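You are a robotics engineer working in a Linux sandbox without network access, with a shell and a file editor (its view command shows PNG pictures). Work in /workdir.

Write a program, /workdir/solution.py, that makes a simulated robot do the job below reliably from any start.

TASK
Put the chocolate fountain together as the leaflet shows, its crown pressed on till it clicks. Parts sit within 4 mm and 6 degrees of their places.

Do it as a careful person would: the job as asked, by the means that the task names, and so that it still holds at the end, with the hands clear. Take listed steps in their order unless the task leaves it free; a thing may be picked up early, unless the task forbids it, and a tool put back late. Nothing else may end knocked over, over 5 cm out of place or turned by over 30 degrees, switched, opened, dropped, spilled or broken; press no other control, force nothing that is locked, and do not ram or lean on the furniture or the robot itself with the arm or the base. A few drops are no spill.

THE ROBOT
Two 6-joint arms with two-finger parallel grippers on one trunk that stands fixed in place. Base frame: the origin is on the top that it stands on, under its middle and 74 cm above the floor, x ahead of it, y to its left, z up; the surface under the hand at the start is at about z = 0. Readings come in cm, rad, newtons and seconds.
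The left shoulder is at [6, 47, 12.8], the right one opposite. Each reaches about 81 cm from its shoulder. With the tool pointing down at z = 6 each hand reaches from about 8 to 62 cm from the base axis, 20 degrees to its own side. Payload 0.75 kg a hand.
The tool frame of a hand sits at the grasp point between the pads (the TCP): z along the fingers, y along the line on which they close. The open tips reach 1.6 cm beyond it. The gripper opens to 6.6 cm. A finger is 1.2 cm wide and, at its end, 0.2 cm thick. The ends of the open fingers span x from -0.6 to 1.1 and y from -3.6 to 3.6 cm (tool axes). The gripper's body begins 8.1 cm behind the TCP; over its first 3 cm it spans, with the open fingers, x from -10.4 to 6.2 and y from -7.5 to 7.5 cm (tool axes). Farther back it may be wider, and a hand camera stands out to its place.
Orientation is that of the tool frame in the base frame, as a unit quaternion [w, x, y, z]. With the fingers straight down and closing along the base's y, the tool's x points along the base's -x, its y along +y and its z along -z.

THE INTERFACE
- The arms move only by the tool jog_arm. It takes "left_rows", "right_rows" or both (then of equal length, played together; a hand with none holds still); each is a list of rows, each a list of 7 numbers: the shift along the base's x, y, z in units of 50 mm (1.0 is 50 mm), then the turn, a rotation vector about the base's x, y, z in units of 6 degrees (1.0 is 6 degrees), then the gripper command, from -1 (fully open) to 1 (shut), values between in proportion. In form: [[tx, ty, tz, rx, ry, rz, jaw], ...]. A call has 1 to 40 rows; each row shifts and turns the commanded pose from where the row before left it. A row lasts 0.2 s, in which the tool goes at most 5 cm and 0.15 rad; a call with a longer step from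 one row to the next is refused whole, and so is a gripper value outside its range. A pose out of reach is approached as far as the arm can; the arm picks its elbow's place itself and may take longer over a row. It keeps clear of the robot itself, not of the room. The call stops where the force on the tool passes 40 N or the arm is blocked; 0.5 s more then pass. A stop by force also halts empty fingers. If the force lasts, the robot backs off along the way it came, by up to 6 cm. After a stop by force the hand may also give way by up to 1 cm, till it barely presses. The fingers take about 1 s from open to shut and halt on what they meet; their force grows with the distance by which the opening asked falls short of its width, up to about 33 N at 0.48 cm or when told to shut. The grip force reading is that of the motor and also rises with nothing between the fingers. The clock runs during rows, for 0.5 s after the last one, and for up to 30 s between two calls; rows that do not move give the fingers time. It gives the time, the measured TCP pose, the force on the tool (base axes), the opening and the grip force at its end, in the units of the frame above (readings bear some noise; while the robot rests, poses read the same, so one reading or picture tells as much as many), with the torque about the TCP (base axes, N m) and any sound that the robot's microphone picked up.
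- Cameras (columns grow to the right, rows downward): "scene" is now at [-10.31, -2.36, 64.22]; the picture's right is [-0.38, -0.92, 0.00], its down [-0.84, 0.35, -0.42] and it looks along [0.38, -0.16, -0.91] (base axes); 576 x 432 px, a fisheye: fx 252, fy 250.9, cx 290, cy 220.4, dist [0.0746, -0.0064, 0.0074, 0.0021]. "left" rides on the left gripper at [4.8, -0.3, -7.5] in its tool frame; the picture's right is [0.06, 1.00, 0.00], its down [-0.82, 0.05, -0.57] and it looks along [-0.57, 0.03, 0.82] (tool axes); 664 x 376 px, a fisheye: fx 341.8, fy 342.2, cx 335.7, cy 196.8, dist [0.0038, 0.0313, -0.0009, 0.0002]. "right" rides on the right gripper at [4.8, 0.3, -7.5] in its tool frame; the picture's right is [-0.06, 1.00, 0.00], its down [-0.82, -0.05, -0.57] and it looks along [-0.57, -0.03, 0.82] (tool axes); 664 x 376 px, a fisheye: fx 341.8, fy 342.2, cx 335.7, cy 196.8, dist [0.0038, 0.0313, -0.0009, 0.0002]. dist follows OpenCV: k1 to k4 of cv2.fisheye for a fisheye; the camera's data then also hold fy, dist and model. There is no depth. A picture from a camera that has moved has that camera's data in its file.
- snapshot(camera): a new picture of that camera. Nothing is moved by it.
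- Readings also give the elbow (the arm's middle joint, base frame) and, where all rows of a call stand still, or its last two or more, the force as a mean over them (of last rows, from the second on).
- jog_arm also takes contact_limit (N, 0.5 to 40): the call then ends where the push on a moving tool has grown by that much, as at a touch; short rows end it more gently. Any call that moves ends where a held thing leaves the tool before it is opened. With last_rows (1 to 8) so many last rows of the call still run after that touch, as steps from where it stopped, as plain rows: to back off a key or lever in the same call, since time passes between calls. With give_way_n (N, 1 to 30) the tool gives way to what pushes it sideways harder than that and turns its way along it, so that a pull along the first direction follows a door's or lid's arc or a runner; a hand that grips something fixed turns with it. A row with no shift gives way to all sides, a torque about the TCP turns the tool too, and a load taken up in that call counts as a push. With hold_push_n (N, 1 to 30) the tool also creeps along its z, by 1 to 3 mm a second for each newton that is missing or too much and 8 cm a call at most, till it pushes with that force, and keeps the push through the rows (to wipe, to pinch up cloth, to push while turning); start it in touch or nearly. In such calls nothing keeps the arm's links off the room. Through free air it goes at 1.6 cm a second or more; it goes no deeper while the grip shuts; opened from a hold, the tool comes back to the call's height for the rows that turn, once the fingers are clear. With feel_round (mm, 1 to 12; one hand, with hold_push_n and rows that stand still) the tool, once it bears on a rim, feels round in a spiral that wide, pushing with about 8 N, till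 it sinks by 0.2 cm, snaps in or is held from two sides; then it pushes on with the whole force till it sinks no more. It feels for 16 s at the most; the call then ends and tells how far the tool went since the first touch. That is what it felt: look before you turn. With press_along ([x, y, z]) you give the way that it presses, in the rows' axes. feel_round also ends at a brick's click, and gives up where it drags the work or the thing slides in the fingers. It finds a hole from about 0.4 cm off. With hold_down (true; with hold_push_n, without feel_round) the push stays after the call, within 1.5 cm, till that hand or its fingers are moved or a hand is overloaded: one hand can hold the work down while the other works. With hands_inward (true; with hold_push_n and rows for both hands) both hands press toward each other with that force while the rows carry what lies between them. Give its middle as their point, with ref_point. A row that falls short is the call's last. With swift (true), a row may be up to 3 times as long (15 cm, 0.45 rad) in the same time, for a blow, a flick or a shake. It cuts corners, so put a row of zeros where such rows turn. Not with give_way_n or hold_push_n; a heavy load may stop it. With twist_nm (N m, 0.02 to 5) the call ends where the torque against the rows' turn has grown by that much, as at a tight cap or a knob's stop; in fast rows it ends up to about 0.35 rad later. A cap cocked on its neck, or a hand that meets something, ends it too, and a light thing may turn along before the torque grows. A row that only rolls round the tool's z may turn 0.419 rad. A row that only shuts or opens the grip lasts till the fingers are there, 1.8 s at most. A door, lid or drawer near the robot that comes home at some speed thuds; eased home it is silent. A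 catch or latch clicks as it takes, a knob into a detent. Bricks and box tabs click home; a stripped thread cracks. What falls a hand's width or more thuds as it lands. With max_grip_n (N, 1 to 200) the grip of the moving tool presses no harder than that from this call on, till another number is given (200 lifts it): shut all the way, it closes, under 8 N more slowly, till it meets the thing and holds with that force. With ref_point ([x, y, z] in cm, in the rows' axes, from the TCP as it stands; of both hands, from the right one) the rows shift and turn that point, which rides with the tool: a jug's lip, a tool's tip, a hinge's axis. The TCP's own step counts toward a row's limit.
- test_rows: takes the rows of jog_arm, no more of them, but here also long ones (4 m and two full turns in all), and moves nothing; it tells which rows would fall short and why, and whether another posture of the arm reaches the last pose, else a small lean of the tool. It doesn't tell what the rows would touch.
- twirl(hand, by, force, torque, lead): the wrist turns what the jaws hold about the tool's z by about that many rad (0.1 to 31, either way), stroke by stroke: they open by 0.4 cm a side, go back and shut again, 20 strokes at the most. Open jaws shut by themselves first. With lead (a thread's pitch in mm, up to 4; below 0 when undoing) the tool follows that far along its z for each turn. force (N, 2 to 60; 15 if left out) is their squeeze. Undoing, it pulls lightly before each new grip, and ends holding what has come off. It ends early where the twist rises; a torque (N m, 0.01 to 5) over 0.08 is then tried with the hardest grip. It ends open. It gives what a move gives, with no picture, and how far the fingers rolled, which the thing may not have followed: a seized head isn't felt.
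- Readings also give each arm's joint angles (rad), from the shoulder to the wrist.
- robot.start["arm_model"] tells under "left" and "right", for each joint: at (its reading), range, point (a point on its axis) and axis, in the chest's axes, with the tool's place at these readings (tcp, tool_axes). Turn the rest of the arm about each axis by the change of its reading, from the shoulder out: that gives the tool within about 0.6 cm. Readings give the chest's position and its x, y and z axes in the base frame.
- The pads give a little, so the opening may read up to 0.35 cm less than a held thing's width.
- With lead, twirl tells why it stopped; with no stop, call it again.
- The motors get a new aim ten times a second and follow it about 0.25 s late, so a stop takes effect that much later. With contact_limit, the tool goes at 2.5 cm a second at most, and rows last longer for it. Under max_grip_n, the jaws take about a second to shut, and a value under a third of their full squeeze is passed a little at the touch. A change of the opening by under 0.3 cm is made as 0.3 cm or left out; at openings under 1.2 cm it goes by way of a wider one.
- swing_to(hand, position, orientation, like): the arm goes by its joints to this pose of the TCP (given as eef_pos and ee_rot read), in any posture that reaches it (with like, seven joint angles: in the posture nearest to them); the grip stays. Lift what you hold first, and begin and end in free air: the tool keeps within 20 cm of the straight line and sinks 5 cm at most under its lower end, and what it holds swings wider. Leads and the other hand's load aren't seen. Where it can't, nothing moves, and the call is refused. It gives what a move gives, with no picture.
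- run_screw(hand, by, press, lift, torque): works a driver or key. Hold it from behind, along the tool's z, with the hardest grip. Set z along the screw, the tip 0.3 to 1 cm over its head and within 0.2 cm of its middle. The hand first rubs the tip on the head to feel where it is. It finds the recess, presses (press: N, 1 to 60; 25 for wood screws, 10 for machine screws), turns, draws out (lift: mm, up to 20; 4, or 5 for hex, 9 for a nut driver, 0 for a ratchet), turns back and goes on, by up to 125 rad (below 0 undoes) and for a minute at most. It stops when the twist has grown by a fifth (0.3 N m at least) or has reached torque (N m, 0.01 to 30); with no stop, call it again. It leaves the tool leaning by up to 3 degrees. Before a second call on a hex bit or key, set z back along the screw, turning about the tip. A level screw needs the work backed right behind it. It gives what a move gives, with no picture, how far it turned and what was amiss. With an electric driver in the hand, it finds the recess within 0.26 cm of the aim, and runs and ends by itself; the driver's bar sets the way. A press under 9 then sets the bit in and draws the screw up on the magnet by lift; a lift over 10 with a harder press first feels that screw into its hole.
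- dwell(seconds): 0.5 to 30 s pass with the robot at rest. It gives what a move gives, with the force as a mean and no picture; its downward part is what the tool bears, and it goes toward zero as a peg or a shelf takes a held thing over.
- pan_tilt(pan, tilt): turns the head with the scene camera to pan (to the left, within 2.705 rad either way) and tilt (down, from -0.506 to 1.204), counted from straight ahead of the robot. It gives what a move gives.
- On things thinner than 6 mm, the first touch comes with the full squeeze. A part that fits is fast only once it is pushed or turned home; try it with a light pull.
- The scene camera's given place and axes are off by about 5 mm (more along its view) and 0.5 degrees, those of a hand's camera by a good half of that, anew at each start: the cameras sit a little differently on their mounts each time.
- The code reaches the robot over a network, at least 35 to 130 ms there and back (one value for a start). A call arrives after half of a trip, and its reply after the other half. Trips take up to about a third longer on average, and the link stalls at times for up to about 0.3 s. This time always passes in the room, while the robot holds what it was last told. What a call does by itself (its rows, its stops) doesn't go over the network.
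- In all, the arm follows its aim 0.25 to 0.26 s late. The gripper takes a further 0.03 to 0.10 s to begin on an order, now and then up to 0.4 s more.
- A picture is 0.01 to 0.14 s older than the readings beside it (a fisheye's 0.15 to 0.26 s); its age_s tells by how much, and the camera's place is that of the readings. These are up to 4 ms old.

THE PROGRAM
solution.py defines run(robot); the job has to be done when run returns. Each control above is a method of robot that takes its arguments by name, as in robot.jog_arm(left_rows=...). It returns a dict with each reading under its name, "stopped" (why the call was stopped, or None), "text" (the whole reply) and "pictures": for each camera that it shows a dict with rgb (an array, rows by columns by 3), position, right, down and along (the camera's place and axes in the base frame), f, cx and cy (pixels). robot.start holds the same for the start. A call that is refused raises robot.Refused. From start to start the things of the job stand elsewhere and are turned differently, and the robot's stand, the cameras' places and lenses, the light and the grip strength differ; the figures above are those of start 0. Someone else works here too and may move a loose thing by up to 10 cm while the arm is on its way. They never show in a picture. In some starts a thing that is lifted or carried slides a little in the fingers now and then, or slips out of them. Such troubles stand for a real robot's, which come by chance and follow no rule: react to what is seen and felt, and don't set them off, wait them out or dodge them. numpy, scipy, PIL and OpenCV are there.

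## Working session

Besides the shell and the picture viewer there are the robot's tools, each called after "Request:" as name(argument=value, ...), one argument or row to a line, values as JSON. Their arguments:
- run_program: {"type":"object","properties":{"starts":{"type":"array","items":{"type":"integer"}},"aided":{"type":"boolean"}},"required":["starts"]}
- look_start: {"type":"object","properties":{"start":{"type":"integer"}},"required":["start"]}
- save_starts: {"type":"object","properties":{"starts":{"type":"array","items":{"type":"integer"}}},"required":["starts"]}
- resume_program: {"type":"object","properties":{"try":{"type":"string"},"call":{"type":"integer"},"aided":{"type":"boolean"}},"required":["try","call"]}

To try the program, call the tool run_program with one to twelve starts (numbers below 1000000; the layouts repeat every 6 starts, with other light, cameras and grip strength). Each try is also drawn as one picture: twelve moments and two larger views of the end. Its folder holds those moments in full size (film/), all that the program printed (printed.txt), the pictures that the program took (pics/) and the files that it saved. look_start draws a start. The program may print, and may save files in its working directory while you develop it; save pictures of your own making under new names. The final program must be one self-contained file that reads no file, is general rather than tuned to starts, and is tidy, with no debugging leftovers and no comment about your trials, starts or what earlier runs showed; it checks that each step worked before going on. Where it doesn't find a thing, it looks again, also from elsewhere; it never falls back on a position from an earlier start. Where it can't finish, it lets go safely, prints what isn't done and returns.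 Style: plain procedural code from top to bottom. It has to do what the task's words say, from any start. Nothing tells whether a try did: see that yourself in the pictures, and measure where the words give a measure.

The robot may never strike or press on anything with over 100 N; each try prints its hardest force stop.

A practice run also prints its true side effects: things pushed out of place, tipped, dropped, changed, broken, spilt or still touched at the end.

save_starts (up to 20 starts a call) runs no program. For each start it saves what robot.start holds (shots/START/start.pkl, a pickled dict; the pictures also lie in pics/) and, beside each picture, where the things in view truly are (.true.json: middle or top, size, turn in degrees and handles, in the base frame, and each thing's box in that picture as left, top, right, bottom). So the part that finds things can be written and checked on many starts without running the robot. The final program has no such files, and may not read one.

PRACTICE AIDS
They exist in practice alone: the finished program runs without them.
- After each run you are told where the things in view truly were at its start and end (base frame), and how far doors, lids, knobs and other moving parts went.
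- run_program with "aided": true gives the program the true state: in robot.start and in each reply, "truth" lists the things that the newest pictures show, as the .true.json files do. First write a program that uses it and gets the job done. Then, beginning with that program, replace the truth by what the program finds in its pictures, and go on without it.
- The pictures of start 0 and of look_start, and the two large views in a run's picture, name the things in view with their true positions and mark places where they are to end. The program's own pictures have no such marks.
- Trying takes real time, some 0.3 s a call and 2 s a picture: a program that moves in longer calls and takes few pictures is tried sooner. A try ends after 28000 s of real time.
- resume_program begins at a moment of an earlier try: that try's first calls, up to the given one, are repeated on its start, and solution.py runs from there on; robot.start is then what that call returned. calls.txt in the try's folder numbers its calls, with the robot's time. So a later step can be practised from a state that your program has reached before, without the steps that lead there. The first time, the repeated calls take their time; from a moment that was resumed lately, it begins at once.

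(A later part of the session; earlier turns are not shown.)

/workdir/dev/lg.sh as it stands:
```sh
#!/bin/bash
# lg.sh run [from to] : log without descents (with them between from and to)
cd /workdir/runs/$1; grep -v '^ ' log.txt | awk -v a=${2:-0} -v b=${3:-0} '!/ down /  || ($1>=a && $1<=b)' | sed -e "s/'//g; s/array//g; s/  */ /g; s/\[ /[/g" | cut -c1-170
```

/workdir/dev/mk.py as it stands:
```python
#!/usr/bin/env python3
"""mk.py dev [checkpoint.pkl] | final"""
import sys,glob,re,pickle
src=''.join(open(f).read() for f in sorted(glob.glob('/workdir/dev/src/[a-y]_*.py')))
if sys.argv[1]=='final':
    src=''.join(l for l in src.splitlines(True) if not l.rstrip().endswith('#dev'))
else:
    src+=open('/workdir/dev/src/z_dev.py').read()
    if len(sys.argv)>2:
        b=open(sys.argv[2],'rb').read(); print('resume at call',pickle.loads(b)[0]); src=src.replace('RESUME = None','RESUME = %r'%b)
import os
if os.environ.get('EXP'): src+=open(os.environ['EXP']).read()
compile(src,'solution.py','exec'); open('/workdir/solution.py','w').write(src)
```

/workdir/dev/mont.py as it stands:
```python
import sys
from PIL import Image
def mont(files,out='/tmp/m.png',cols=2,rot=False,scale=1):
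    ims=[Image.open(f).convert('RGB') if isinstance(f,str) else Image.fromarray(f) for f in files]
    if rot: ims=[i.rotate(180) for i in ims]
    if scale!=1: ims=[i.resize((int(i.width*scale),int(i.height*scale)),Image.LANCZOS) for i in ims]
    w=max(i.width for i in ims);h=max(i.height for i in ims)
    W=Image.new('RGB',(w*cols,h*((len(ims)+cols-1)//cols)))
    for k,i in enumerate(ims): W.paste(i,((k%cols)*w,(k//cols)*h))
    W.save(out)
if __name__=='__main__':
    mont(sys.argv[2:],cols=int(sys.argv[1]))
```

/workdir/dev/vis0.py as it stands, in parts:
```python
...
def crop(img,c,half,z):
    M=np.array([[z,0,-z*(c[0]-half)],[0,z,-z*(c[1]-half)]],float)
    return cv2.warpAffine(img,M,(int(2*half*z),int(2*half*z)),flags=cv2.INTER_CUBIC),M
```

```bash
cd /workdir/dev; python3 - <<'E'
from mont import mont
from PIL import Image
import numpy as np
P='/workdir/runs/042_start234567/'
im=Image.open(P+'film/09_345s.png').convert('RGB'); print(im.size)
c=im.crop((170,70,400,230)).resize((540,376),Image.LANCZOS)
mont([P+'pics/345_right.png',P+'pics/353_right.png',P+'pics/361_right.png',P+'pics/368_right.png',np.array(c),P+'pics/384_right.png'],cols=2)
E
./lg.sh 043_start234567 309 324 | awk '$1>=309 && $1<=324' | cut -c1-130
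```

```text
(640, 400)
309 look right [mediu, basin, colum, auger, crown] mediu d=[0.34 0.05 -0.08] tilt 1.2/1 base d=[0.32 0.1 -0.1 ] tilt 0.0/0 
309 down [0.08 0.03 -0.61] [-1.17 0.21 0.63] owed 0.00 F [-2.4, -4.5, -2.3]
310 down [-0.03 -0.04 -0.49] [-1.71 0.59 0.52] owed 0.28 F [0.4, 2.5, -0.1]
311 down [-0.02 0.05 -0.01] [-1.57 0.53 0.61] owed 0.10 F [1.1, 2.1, 1.0]
311 down [-0.02 0.05 -1.21] [-1.57 0.53 0.61] owed 0.00 F [1.1, 2.1, 1.0]
312 down [-0.05 0.07 -0.8 ] [-1.43 0.49 1.05] owed 0.00 F [1.9, 4.0, 0.4]
313 down [-0.04 -0.02 -0.61] [-1.59 0.54 1.29] owed 0.05 F [0.7, 1.8, 1.3]
314 down [-0.03 0.01 -0.33] [-1.6 0.61 1.17] owed 0.04 F [1.1, 1.7, 1.0]
315 down [-0.02 -0.01 -0.17] [-1.85 0.59 1.3 ] owed 0.07 F [0.4, 0.3, 1.7]
316 down [0.03 -0.03 0.03] [-1.78 0.69 1.33] owed 0.01 F [0.5, -0.3, 1.2]
316 down [0.04 -0.04 -1.67] [-1.78 0.69 1.33] owed 0.00 F [0.5, -0.3, 1.2]
317 down [0.02 -0.01 -0.45] [-1.86 0.84 1.33] owed 0.00 F [1.0, 0.1, 2.2]
318 down [0.04 -0. -0.02] [-1.84 0.85 1.37] owed 0.00 F [0.3, -0.2, 1.6]
318 down [0.04 -0. -0.77] [-1.84 0.85 1.37] owed 0.00 F [0.3, -0.2, 1.6]
319 down [0.03 0.04 -0.36] [-1.99 0.8 1.48] owed 0.00 F [1.6, 2.0, 1.6]
320 down [0.05 0.02 -0.13] [-1.86 0.78 1.18] owed 0.03 F [0.1, -0.9, 2.0]
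321 down [0.08 -0.03 -0.12] [-2. 0.75 1.2 ] owed 0.17 F [-1.3, -1.9, 3.3]
322 down [0.08 -0.08 -0.11] [-2.13 0.53 1.22] owed 0.31 F [-1.5, -1.8, 3.2]
323 down [0.08 -0.08 -0.1 ] [-2.06 0.36 1.25] owed 0.45 F [1.2, 1.9, 6.1]
324 down [0.11 -0.1 -0.1 ] [-2.53 0.19 1.43] owed 0.60 F [1.8, 0.4, 8.3]
324 lowered 7.65
```

View /tmp/m.png

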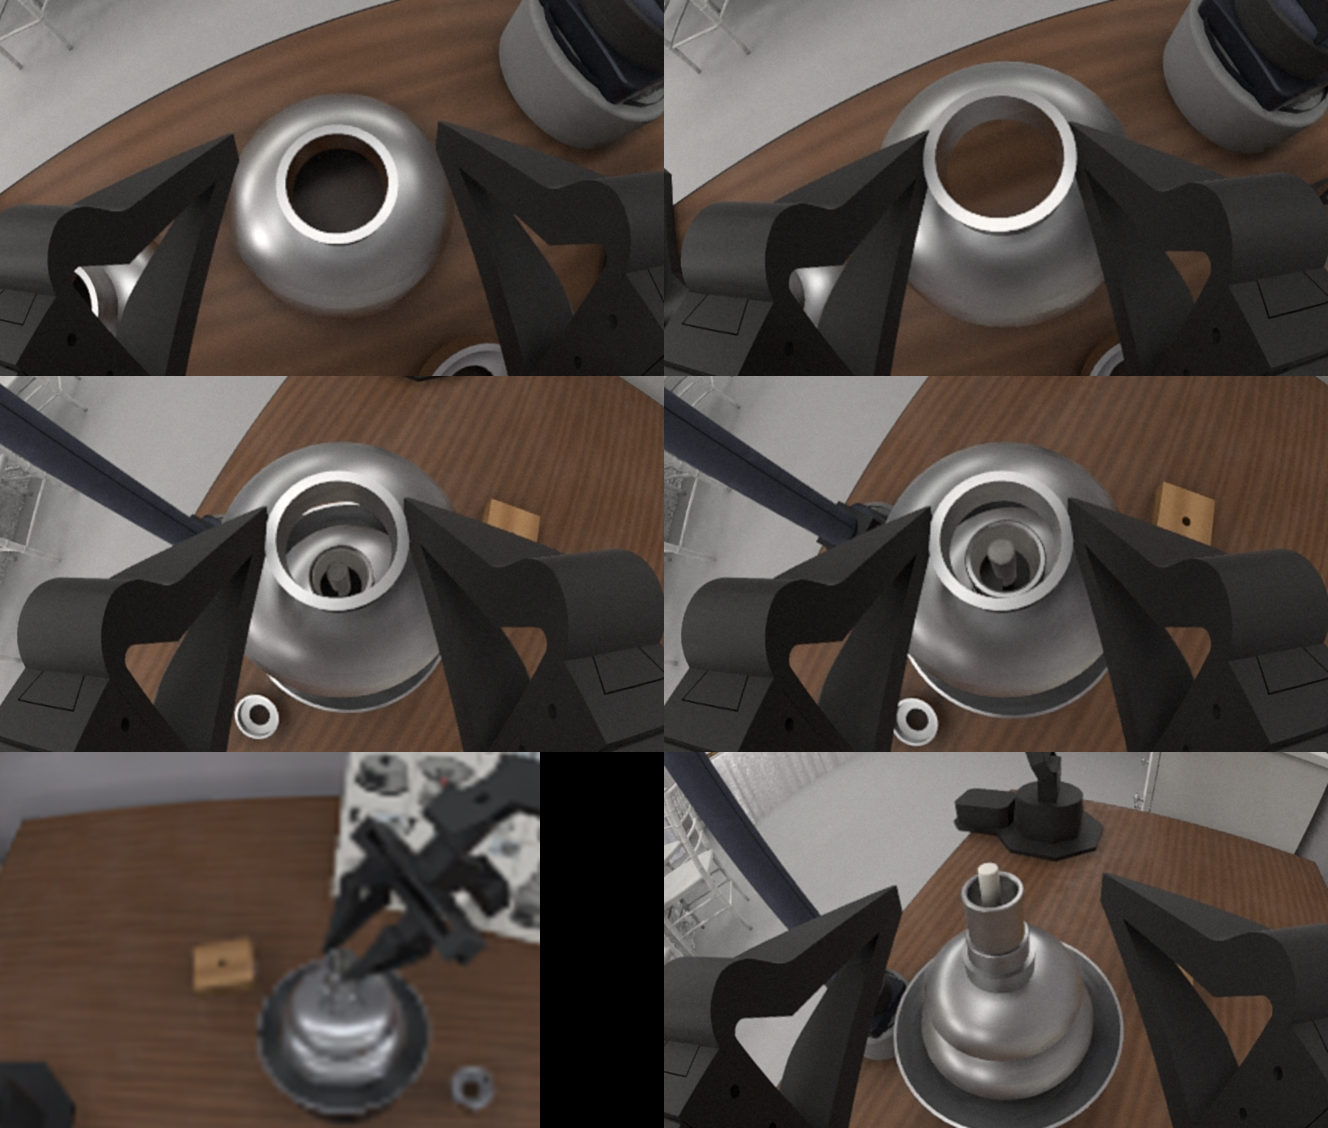

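```bash
cd /workdir/dev; echo >> src/c_move.py; ./mk.py final; diff final_041.py ../solution.py; cp ../solution.py final_044.py
```

```text
835a836
> 
```

Request:
run_program(
  starts=[600,601,602,603,604,605,777000,777001,777002,777003,777004,777005],
  aided=false,
)

```text
start 600: the program ran to its end; ended at 483 s after 461 calls; force stops 0; side effects: none; picture: runs/044_start600/film.png
truly, at the start (base frame, cm): fountain base middle [18.3, 1.1, 4.7], turned -94.0 degrees; fountain basin middle [4.6, 24.9, 1.7], turned -102.0 degrees; fountain column middle [35.3, 12.1, 8.3], turned -75.0 degrees; auger middle [32.6, 29.9, 9.8], turned -92.0 degrees; large tier middle [24.4, -31.0, 2.3], turned -91.0 degrees; medium tier middle [10.0, -16.1, 2.1], turned -85.0 degrees; small tier middle [7.8, -32.5, 1.9], turned -119.0 degrees; fountain crown middle [23.1, -18.1, 1.4], turned -88.0 degrees; leaflet middle [45.3, -17.4, 13.3], turned -96.0 degrees; auger holder middle [32.6, 29.9, 1.4], turned -92.0 degrees
truly, at the end (base frame, cm): fountain base middle [18.3, 1.1, 4.7], turned -94.0 degrees; fountain basin middle [18.3, 1.1, 8.7], turned -69.0 degrees; fountain column middle [18.3, 1.2, 15.7], turned -50.0 degrees; auger middle [18.3, 1.1, 16.2], turned -70.0 degrees; large tier middle [18.3, 1.1, 13.1], turned -86.0 degrees; medium tier middle [18.4, 1.2, 17.1], turned -102.0 degrees; small tier middle [18.3, 1.2, 20.7], turned 134.0 degrees; fountain crown middle [18.3, 1.2, 24.3], turned -81.0 degrees; auger holder middle [32.2, 30.1, 1.4], turned -92.0 degrees; taper candle middle [19.9, -84.0, 7.0], turned -90.0 degrees; taper candle middle [14.1, -84.0, 7.0], turned -90.0 degrees
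The fountain is put together, and its crown has clicked.

start 601: the program ran to its end; ended at 509 s after 514 calls; force stops 0; side effects: none; picture: runs/044_start601/film.png
truly, at the start (base frame, cm): fountain base middle [16.6, 3.5, 4.7], turned -78.0 degrees; fountain basin middle [6.6, 25.0, 1.7], turned -89.0 degrees; fountain column middle [30.8, 14.2, 8.3], turned -115.0 degrees; auger middle [32.2, 25.7, 9.8], turned -73.0 degrees; large tier middle [20.6, -33.8, 2.3], turned -75.0 degrees; medium tier middle [0.4, -18.4, 2.1], turned -94.0 degrees; small tier middle [1.9, -31.4, 1.9], turned -95.0 degrees; fountain crown middle [17.1, -17.0, 1.4], turned -57.0 degrees; leaflet middle [50.5, -18.6, 13.3], turned -105.0 degrees; auger holder middle [32.2, 25.7, 1.4], turned -73.0 degrees
truly, at the end (base frame, cm): fountain base middle [16.6, 3.5, 4.7], turned -78.0 degrees; fountain basin middle [16.6, 3.5, 8.7], turned -40.0 degrees; fountain column middle [16.6, 3.5, 15.7], turned -64.0 degrees; auger middle [16.6, 3.5, 16.2], turned -80.0 degrees; large tier middle [16.6, 3.5, 13.1], turned -76.0 degrees; medium tier middle [16.6, 3.6, 17.1], turned -123.0 degrees; small tier middle [16.6, 3.5, 20.7], turned 166.0 degrees; fountain crown middle [16.6, 3.5, 24.3], turned -76.0 degrees; auger holder middle [31.8, 25.8, 1.4], turned -73.0 degrees; taper candle middle [19.9, -84.0, 7.0], turned -90.0 degrees
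large tier: the right arm was stopped: stopped in row 5 (right hand): the held thing left the tool; the commanded pose is now the measured one
small tier: the right arm was stopped: stopped in row 6 (right hand): the held thing left the tool; the commanded pose is now the measured one
crown: the right arm was stopped: stopped in row 6 (right hand): the held thing left the tool; the commanded pose is now the measured one
The fountain is put together, and its crown has clicked.

start 602: the program ran to its end; ended at 520 s after 507 calls; force stops 0; side effects: none; picture: runs/044_start602/film.png
truly, at the start (base frame, cm): fountain base middle [14.9, 3.6, 4.7], turned -94.0 degrees; fountain basin middle [7.4, 26.1, 1.7], turned -74.0 degrees; fountain column middle [25.2, 20.0, 8.3], turned -78.0 degrees; auger middle [25.0, 29.9, 9.8], turned -94.0 degrees; large tier middle [19.0, -31.3, 2.3], turned -92.0 degrees; medium tier middle [-0.4, -15.1, 2.1], turned -84.0 degrees; small tier middle [1.3, -28.4, 1.9], turned -108.0 degrees; fountain crown middle [13.3, -14.9, 1.4], turned -110.0 degrees; auger holder middle [25.0, 29.9, 1.4], turned -94.0 degrees; leaflet middle [44.0, -19.6, 13.3], turned -97.0 degrees
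truly, at the end (base frame, cm): fountain base middle [14.9, 3.6, 4.7], turned -94.0 degrees; fountain basin middle [14.8, 3.6, 8.7], turned -2.0 degrees; fountain column middle [14.9, 3.7, 15.7], turned -28.0 degrees; auger middle [14.9, 3.6, 16.2], turned -66.0 degrees; large tier middle [14.8, 3.7, 13.1], turned 174.0 degrees; medium tier middle [14.9, 3.7, 17.1], turned -111.0 degrees; small tier middle [14.9, 3.7, 20.7], turned -179.0 degrees; fountain crown middle [14.9, 3.7, 24.3], turned -140.0 degrees; auger holder middle [24.7, 29.9, 1.4], turned -94.0 degrees; leaflet middle [44.0, -19.6, 13.3], turned -97.0 degrees; taper candle middle [19.9, -84.0, 7.0], turned -90.0 degrees
medium tier: the right arm was stopped: stopped in row 7 (right hand): the held thing left the tool; the commanded pose is now the measured one
medium tier: the right arm was stopped: stopped in row 6 (right hand): the held thing left the tool; the commanded pose is now the measured one
The fountain is put together, and its crown has clicked.

start 603: the program ran to its end; ended at 515 s after 506 calls; force stops 0; side effects: none; picture: runs/044_start603/film.png
truly, at the start (base frame, cm): fountain base middle [16.2, 1.2, 4.7], turned -104.0 degrees; fountain basin middle [3.5, 23.4, 1.7], turned -95.0 degrees; fountain column middle [19.7, 20.5, 8.3], turned -56.0 degrees; auger middle [30.4, 17.7, 9.8], turned -80.0 degrees; large tier middle [18.8, -28.3, 2.3], turned -93.0 degrees; medium tier middle [1.7, -16.5, 2.1], turned -99.0 degrees; small tier middle [1.9, -30.2, 1.9], turned -82.0 degrees; fountain crown middle [12.5, -14.5, 1.4], turned -90.0 degrees; leaflet middle [47.6, -19.3, 13.3], turned -105.0 degrees; auger holder middle [30.4, 17.7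, 1.4], turned -80.0 degrees
truly, at the end (base frame, cm): fountain base middle [16.2, 1.2, 4.7], turned -104.0 degrees; fountain basin middle [16.3, 1.3, 8.7], turned -72.0 degrees; fountain column middle [16.3, 1.3, 15.7], turned -65.0 degrees; auger middle [16.2, 1.2, 16.2], turned -52.0 degrees; large tier middle [16.3, 1.3, 13.1], turned -94.0 degrees; medium tier middle [16.3, 1.3, 17.1], turned -141.0 degrees; small tier middle [16.3, 1.3, 20.7], turned 179.0 degrees; fountain crown middle [16.3, 1.3, 24.3], turned -97.0 degrees; taper candle middle [19.9, -84.0, 7.0], turned -90.0 degrees
The fountain is put together, and its crown has clicked.

start 604: the program ran to its end; ended at 488 s after 447 calls; force stops 0; side effects: none; picture: runs/044_start604/film.png
truly, at the start (base frame, cm): fountain base middle [17.9, 2.8, 4.7], turned -83.0 degrees; fountain basin middle [9.1, 23.3, 1.7], turned -92.0 degrees; fountain column middle [28.1, 16.6, 8.3], turned -94.0 degrees; auger middle [31.9, 27.5, 9.8], turned -68.0 degrees; large tier middle [22.9, -33.0, 2.3], turned -117.0 degrees; medium tier middle [-0.5, -14.4, 2.1], turned -90.0 degrees; small tier middle [5.7, -32.2, 1.9], turned -56.0 degrees; fountain crown middle [10.0, -17.4, 1.4], turned -71.0 degrees; leaflet middle [46.2, -28.4, 13.3], turned -91.0 degrees; auger holder middle [31.9, 27.5, 1.4], turned -68.0 degrees
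truly, at the end (base frame, cm): fountain base middle [17.9, 2.8, 4.7], turned -83.0 degrees; fountain basin middle [17.8, 2.9, 8.7], turned -101.0 degrees; fountain column middle [17.8, 2.9, 15.7], turned -36.0 degrees; auger middle [17.9, 2.8, 16.2], turned -52.0 degrees; large tier middle [17.8, 2.9, 13.1], turned -110.0 degrees; medium tier middle [17.8, 2.9, 17.1], turned -130.0 degrees; small tier middle [17.8, 2.9, 20.7], turned -160.0 degrees; fountain crown middle [17.8, 2.9, 24.3], turned -101.0 degrees; leaflet middle [46.2, -28.4, 13.3], turned -91.0 degrees; auger holder middle [31.9, 27.5, 1.4], turned -68.0 degrees; taper candle middle [19.9, -84.0, 7.0], turned -90.0 degrees; taper candle middle [14.1, -84.0, 7.0], turned -90.0 degrees
The fountain is put together, and its crown has clicked.

start 605: the program ran to its end; ended at 479 s after 496 calls; force stops 0; side effects: none; picture: runs/044_start605/film.png
truly, at the start (base frame, cm): fountain base middle [19.9, 0.7, 4.7], turned -81.0 degrees; fountain basin middle [7.0, 22.5, 1.7], turned -84.0 degrees; fountain column middle [22.9, 14.2, 8.3], turned -84.0 degrees; auger middle [34.1, 25.5, 9.8], turned -81.0 degrees; large tier middle [23.4, -30.1, 2.3], turned -76.0 degrees; medium tier middle [-0.3, -12.5, 2.1], turned -81.0 degrees; small tier middle [2.7, -26.0, 1.9], turned -81.0 degrees; fountain crown middle [26.5, -14.9, 1.4], turned -91.0 degrees; leaflet middle [49.5, -21.4, 13.3], turned -107.0 degrees; auger holder middle [34.1, 25.5, 1.4], turned -81.0 degrees
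truly, at the end (base frame, cm): fountain base middle [19.9, 0.7, 4.7], turned -81.0 degrees; fountain basin middle [19.8, 0.8, 8.7], turned -76.0 degrees; fountain column middle [19.9, 0.8, 15.7], turned -95.0 degrees; auger middle [19.8, 0.7, 16.2], turned -61.0 degrees; large tier middle [19.9, 0.9, 13.1], turned -75.0 degrees; medium tier middle [19.9, 0.9, 17.1], turned -120.0 degrees; small tier middle [19.8, 0.8, 20.7], turned -137.0 degrees; fountain crown middle [19.9, 0.8, 24.3], turned -82.0 degrees; auger holder middle [33.8, 25.5, 1.4], turned -81.0 degrees; taper candle middle [19.9, -84.0, 7.0], turned -90.0 degrees; leaflet middle [49.5, -21.4, 13.3], turned -107.0 degrees
basin: the basin is not where it should be
The fountain is put together, and its crown has clicked.

start 777000: the program ran to its end; ended at 489 s after 494 calls; force stops 0; side effects: none; picture: runs/044_start777000/film.png
truly, at the start (base frame, cm): fountain base middle [18.3, 1.1, 4.7], turned -94.0 degrees; fountain basin middle [4.6, 24.9, 1.7], turned -102.0 degrees; fountain column middle [35.3, 12.1, 8.3], turned -75.0 degrees; auger middle [32.6, 29.9, 9.8], turned -92.0 degrees; large tier middle [24.4, -31.0, 2.3], turned -91.0 degrees; medium tier middle [10.0, -16.1, 2.1], turned -85.0 degrees; small tier middle [7.8, -32.5, 1.9], turned -119.0 degrees; fountain crown middle [23.1, -18.1, 1.4], turned -88.0 degrees; auger holder middle [32.6, 29.9, 1.4], turned -92.0 degrees; leaflet middle [45.3, -17.4, 13.3], turned -96.0 degrees
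truly, at the end (base frame, cm): fountain base middle [18.3, 1.1, 4.7], turned -94.0 degrees; fountain basin middle [18.4, 1.1, 8.7], turned -69.0 degrees; fountain column middle [18.4, 1.2, 15.7], turned -49.0 degrees; auger middle [18.3, 1.1, 16.2], turned -72.0 degrees; large tier middle [18.4, 1.1, 13.1], turned -87.0 degrees; medium tier middle [18.4, 1.2, 17.1], turned -81.0 degrees; small tier middle [18.4, 1.1, 20.7], turned 132.0 degrees; fountain crown middle [18.4, 1.2, 24.3], turned -81.0 degrees; auger holder middle [32.3, 29.9, 1.4], turned -92.0 degrees; taper candle middle [19.9, -84.0, 7.0], turned -90.0 degrees; taper candle middle [14.1, -84.0, 7.0], turned -90.0 degrees
medium tier: the right arm was stopped: stopped in row 7 (right hand): the held thing left the tool; the commanded pose is now the measured one
The fountain is put together, and its crown has clicked.

start 777001: the program ran to its end; ended at 511 s after 522 calls; force stops 0; side effects: none; picture: runs/044_start777001/film.png
truly, at the start (base frame, cm): fountain base middle [16.6, 3.5, 4.7], turned -78.0 degrees; fountain basin middle [6.6, 25.0, 1.7], turned -89.0 degrees; fountain column middle [30.8, 14.2, 8.3], turned -115.0 degrees; auger middle [32.2, 25.7, 9.8], turned -73.0 degrees; large tier middle [20.6, -33.8, 2.3], turned -75.0 degrees; medium tier middle [0.4, -18.4, 2.1], turned -94.0 degrees; small tier middle [1.9, -31.4, 1.9], turned -95.0 degrees; fountain crown middle [17.1, -17.0, 1.4], turned -57.0 degrees; leaflet middle [50.5, -18.6, 13.3], turned -105.0 degrees; auger holder middle [32.2, 25.7, 1.4], turned -73.0 degrees
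truly, at the end (base frame, cm): fountain base middle [16.6, 3.5, 4.7], turned -78.0 degrees; fountain basin middle [16.6, 3.5, 8.7], turned -38.0 degrees; fountain column middle [16.6, 3.5, 15.7], turned -58.0 degrees; auger middle [16.6, 3.4, 16.2], turned -65.0 degrees; large tier middle [16.6, 3.6, 13.1], turned -97.0 degrees; medium tier middle [16.6, 3.6, 17.1], turned -122.0 degrees; small tier middle [16.6, 3.5, 20.7], turned 177.0 degrees; fountain crown middle [16.6, 3.5, 24.3], turned -79.0 degrees; auger holder middle [31.8, 25.9, 1.4], turned -73.0 degrees; taper candle middle [19.9, -84.0, 7.0], turned -90.0 degrees
medium tier: the right arm was stopped: stopped in row 9 (right hand): the held thing left the tool; the commanded pose is now the measured one
small tier: the right arm was stopped: stopped in row 7 (right hand): the held thing left the tool; the commanded pose is now the measured one
crown: the right arm was stopped: stopped in row 7 (right hand): the held thing left the tool; the commanded pose is now the measured one
The fountain is put together, and its crown has clicked.

start 777002: the program ran to its end; ended at 459 s after 442 calls; force stops 0; side effects: none; picture: runs/044_start777002/film.png
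truly, at the start (base frame, cm): fountain base middle [14.9, 3.6, 4.7], turned -94.0 degrees; fountain basin middle [7.4, 26.1, 1.7], turned -74.0 degrees; fountain column middle [25.2, 20.0, 8.3], turned -78.0 degrees; auger middle [25.0, 29.9, 9.8], turned -94.0 degrees; large tier middle [19.0, -31.3, 2.3], turned -92.0 degrees; medium tier middle [-0.4, -15.1, 2.1], turned -84.0 degrees; small tier middle [1.3, -28.4, 1.9], turned -108.0 degrees; fountain crown middle [13.3, -14.9, 1.4], turned -110.0 degrees; leaflet middle [44.1, -19.5, 13.3], turned -97.0 degrees; auger holder middle [25.0, 29.9, 1.4], turned -94.0 degrees
truly, at the end (base frame, cm): fountain base middle [14.9, 3.6, 4.7], turned -94.0 degrees; fountain basin middle [14.9, 3.7, 8.7], turned -74.0 degrees; fountain column middle [14.9, 3.7, 15.7], turned -21.0 degrees; auger middle [14.9, 3.6, 16.2], turned -72.0 degrees; large tier middle [14.9, 3.8, 13.1], turned 164.0 degrees; medium tier middle [14.9, 3.8, 17.1], turned -107.0 degrees; small tier middle [14.9, 3.7, 20.7], turned -171.0 degrees; fountain crown middle [14.9, 3.7, 24.3], turned -141.0 degrees; auger holder middle [24.6, 29.9, 1.4], turned -94.0 degrees; leaflet middle [44.1, -19.5, 13.3], turned -97.0 degrees; taper candle middle [19.9, -84.0, 7.0], turned -90.0 degrees
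The fountain is put together, and its crown has clicked.

start 777003: the program ran to its end; ended at 492 s after 474 calls; force stops 0; side effects: none; picture: runs/044_start777003/film.png
truly, at the start (base frame, cm): fountain base middle [16.2, 1.2, 4.7], turned -104.0 degrees; fountain basin middle [3.5, 23.4, 1.7], turned -95.0 degrees; fountain column middle [19.7, 20.5, 8.3], turned -56.0 degrees; auger middle [30.4, 17.7, 9.8], turned -80.0 degrees; large tier middle [18.8, -28.3, 2.3], turned -93.0 degrees; medium tier middle [1.7, -16.5, 2.1], turned -99.0 degrees; small tier middle [1.9, -30.2, 1.9], turned -82.0 degrees; fountain crown middle [12.5, -14.5, 1.4], turned -90.0 degrees; auger holder middle [30.4, 17.7, 1.4], turned -80.0 degrees; leaflet middle [47.6, -19.3, 13.3], turned -105.0 degrees
truly, at the end (base frame, cm): fountain base middle [16.2, 1.2, 4.7], turned -104.0 degrees; fountain basin middle [16.2, 1.3, 8.7], turned -71.0 degrees; fountain column middle [16.2, 1.3, 15.7], turned -55.0 degrees; auger middle [16.2, 1.2, 16.2], turned -70.0 degrees; large tier middle [16.2, 1.3, 13.1], turned -94.0 degrees; medium tier middle [16.2, 1.3, 17.1], turned -139.0 degrees; small tier middle [16.2, 1.3, 20.7], turned -179.0 degrees; fountain crown middle [16.2, 1.3, 24.3], turned -98.0 degrees; taper candle middle [19.9, -84.0, 7.0], turned -90.0 degrees
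The fountain is put together, and its crown has clicked.

start 777004: the program ran to its end; ended at 487 s after 478 calls; force stops 0; side effects: none; picture: runs/044_start777004/film.png
truly, at the start (base frame, cm): fountain base middle [17.9, 2.8, 4.7], turned -83.0 degrees; fountain basin middle [9.1, 23.3, 1.7], turned -92.0 degrees; fountain column middle [28.1, 16.6, 8.3], turned -94.0 degrees; auger middle [31.9, 27.5, 9.8], turned -68.0 degrees; large tier middle [22.9, -33.0, 2.3], turned -117.0 degrees; medium tier middle [-0.5, -14.4, 2.1], turned -90.0 degrees; small tier middle [5.7, -32.2, 1.9], turned -56.0 degrees; fountain crown middle [10.0, -17.4, 1.4], turned -71.0 degrees; leaflet middle [46.2, -28.4, 13.3], turned -91.0 degrees; auger holder middle [31.9, 27.5, 1.4], turned -68.0 degrees
truly, at the end (base frame, cm): fountain base middle [17.9, 2.8, 4.7], turned -83.0 degrees; fountain basin middle [17.8, 2.9, 8.7], turned -101.0 degrees; fountain column middle [17.9, 2.9, 15.7], turned -34.0 degrees; auger middle [17.9, 2.8, 16.2], turned -53.0 degrees; large tier middle [17.9, 2.9, 13.1], turned -112.0 degrees; medium tier middle [17.9, 2.9, 17.1], turned -131.0 degrees; small tier middle [17.8, 2.9, 20.7], turned -154.0 degrees; fountain crown middle [17.9, 2.9, 24.3], turned -103.0 degrees; leaflet middle [46.2, -28.4, 13.3], turned -91.0 degrees; auger holder middle [31.5, 27.6, 1.4], turned -69.0 degrees; taper candle middle [19.9, -84.0, 7.0], turned -90.0 degrees
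The fountain is put together, and its crown has clicked.

start 777005: the program ran to its end; ended at 423 s after 428 calls; force stops 0; side effects: none; picture: runs/044_start777005/film.png
truly, at the start (base frame, cm): fountain base middle [19.9, 0.7, 4.7], turned -81.0 degrees; fountain basin middle [7.0, 22.5, 1.7], turned -84.0 degrees; fountain column middle [22.9, 14.2, 8.3], turned -84.0 degrees; auger middle [34.1, 25.5, 9.8], turned -81.0 degrees; large tier middle [23.4, -30.1, 2.3], turned -76.0 degrees; medium tier middle [-0.3, -12.5, 2.1], turned -81.0 degrees; small tier middle [2.7, -26.0, 1.9], turned -81.0 degrees; fountain crown middle [26.5, -14.9, 1.4], turned -91.0 degrees; auger holder middle [34.1, 25.5, 1.4], turned -81.0 degrees; leaflet middle [49.5, -21.4, 13.3], turned -107.0 degrees
truly, at the end (base frame, cm): fountain base middle [19.9, 0.7, 4.7], turned -81.0 degrees; fountain basin middle [19.9, 0.8, 8.7], turned -68.0 degrees; fountain column middle [19.9, 0.8, 15.7], turned -94.0 degrees; auger middle [19.9, 0.7, 16.2], turned -61.0 degrees; large tier middle [19.9, 0.8, 13.1], turned -74.0 degrees; medium tier middle [19.9, 0.9, 17.1], turned -120.0 degrees; small tier middle [19.8, 0.9, 20.7], turned -137.0 degrees; fountain crown middle [19.9, 0.8, 24.3], turned -82.0 degrees; auger holder middle [34.0, 25.5, 1.4], turned -81.0 degrees; taper candle middle [19.9, -84.0, 7.0], turned -90.0 degrees; leaflet middle [49.5, -21.4, 13.3], turned -107.0 degrees
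The fountain is put together, and its crown has clicked.
```

```bash
cd /workdir/dev; cmp ../solution.py ../runs/044_start605/solution.py && echo delivered-file-is-the-tried-one; cd ../runs; for d in 04[124]_start*; do n=$(grep -c "left the tool" $d/printed.txt); [ $n -gt 0 ] && echo -n "$d:$n "; done; echo; cat 04[124]_start*/printed.txt | sed -E 's/: the (left|right) arm.*left the tool.*/: slip/' | sort | uniq -c; cd ../dev; python3 - <<'E'
from mont import mont
import glob
f=sorted(glob.glob('/workdir/runs/044_start605/pics/*_scene.png'))[1:3]+[sorted(glob.glob('/workdir/runs/044_start605/film/*.png'))[-1],sorted(glob.glob('/workdir/runs/044_start777001/film/*.png'))[-1]]
print(f); mont(f,cols=2)
E
```

```text
delivered-file-is-the-tried-one
041_start105:1 041_start108:1 042_start234567:4 042_start5007:1 042_start6010:1 042_start81234:1 044_start601:3 044_start602:2 044_start777000:1 044_start777001:3 
     36 The fountain is put together, and its crown has clicked.
      1 basin: something is in the way of the fingers at the basin
      1 basin: the basin is not where it should be
      1 column: slip
      4 crown: slip
      2 large tier: slip
      7 medium tier: slip
      4 small tier: slip
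      1 small tier: the small tier is not where it should be
['/workdir/runs/044_start605/pics/004_scene.png', '/workdir/runs/044_start605/pics/066_scene.png', '/workdir/runs/044_start605/film/11_479s.png', '/workdir/runs/044_start777001/film/11_511s.png']
```

View /tmp/m.png

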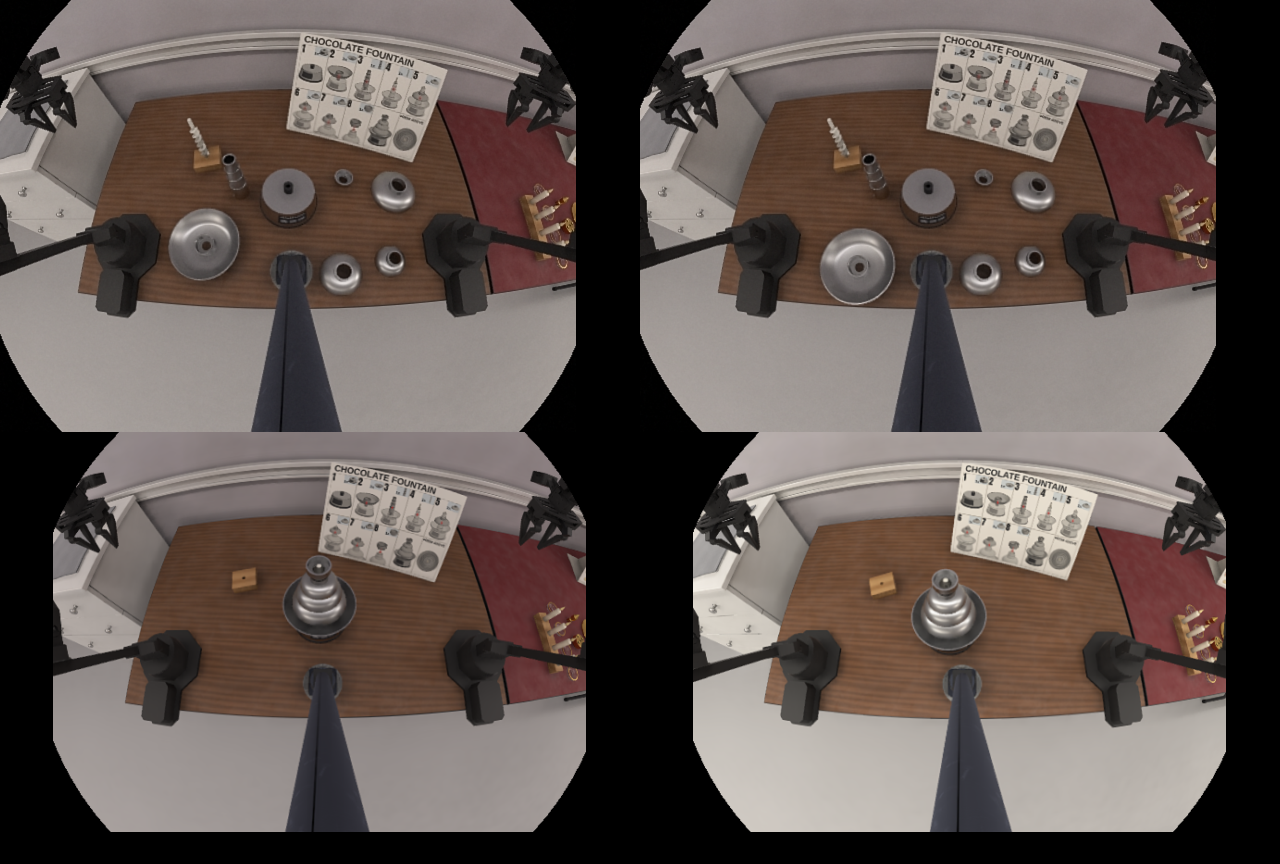

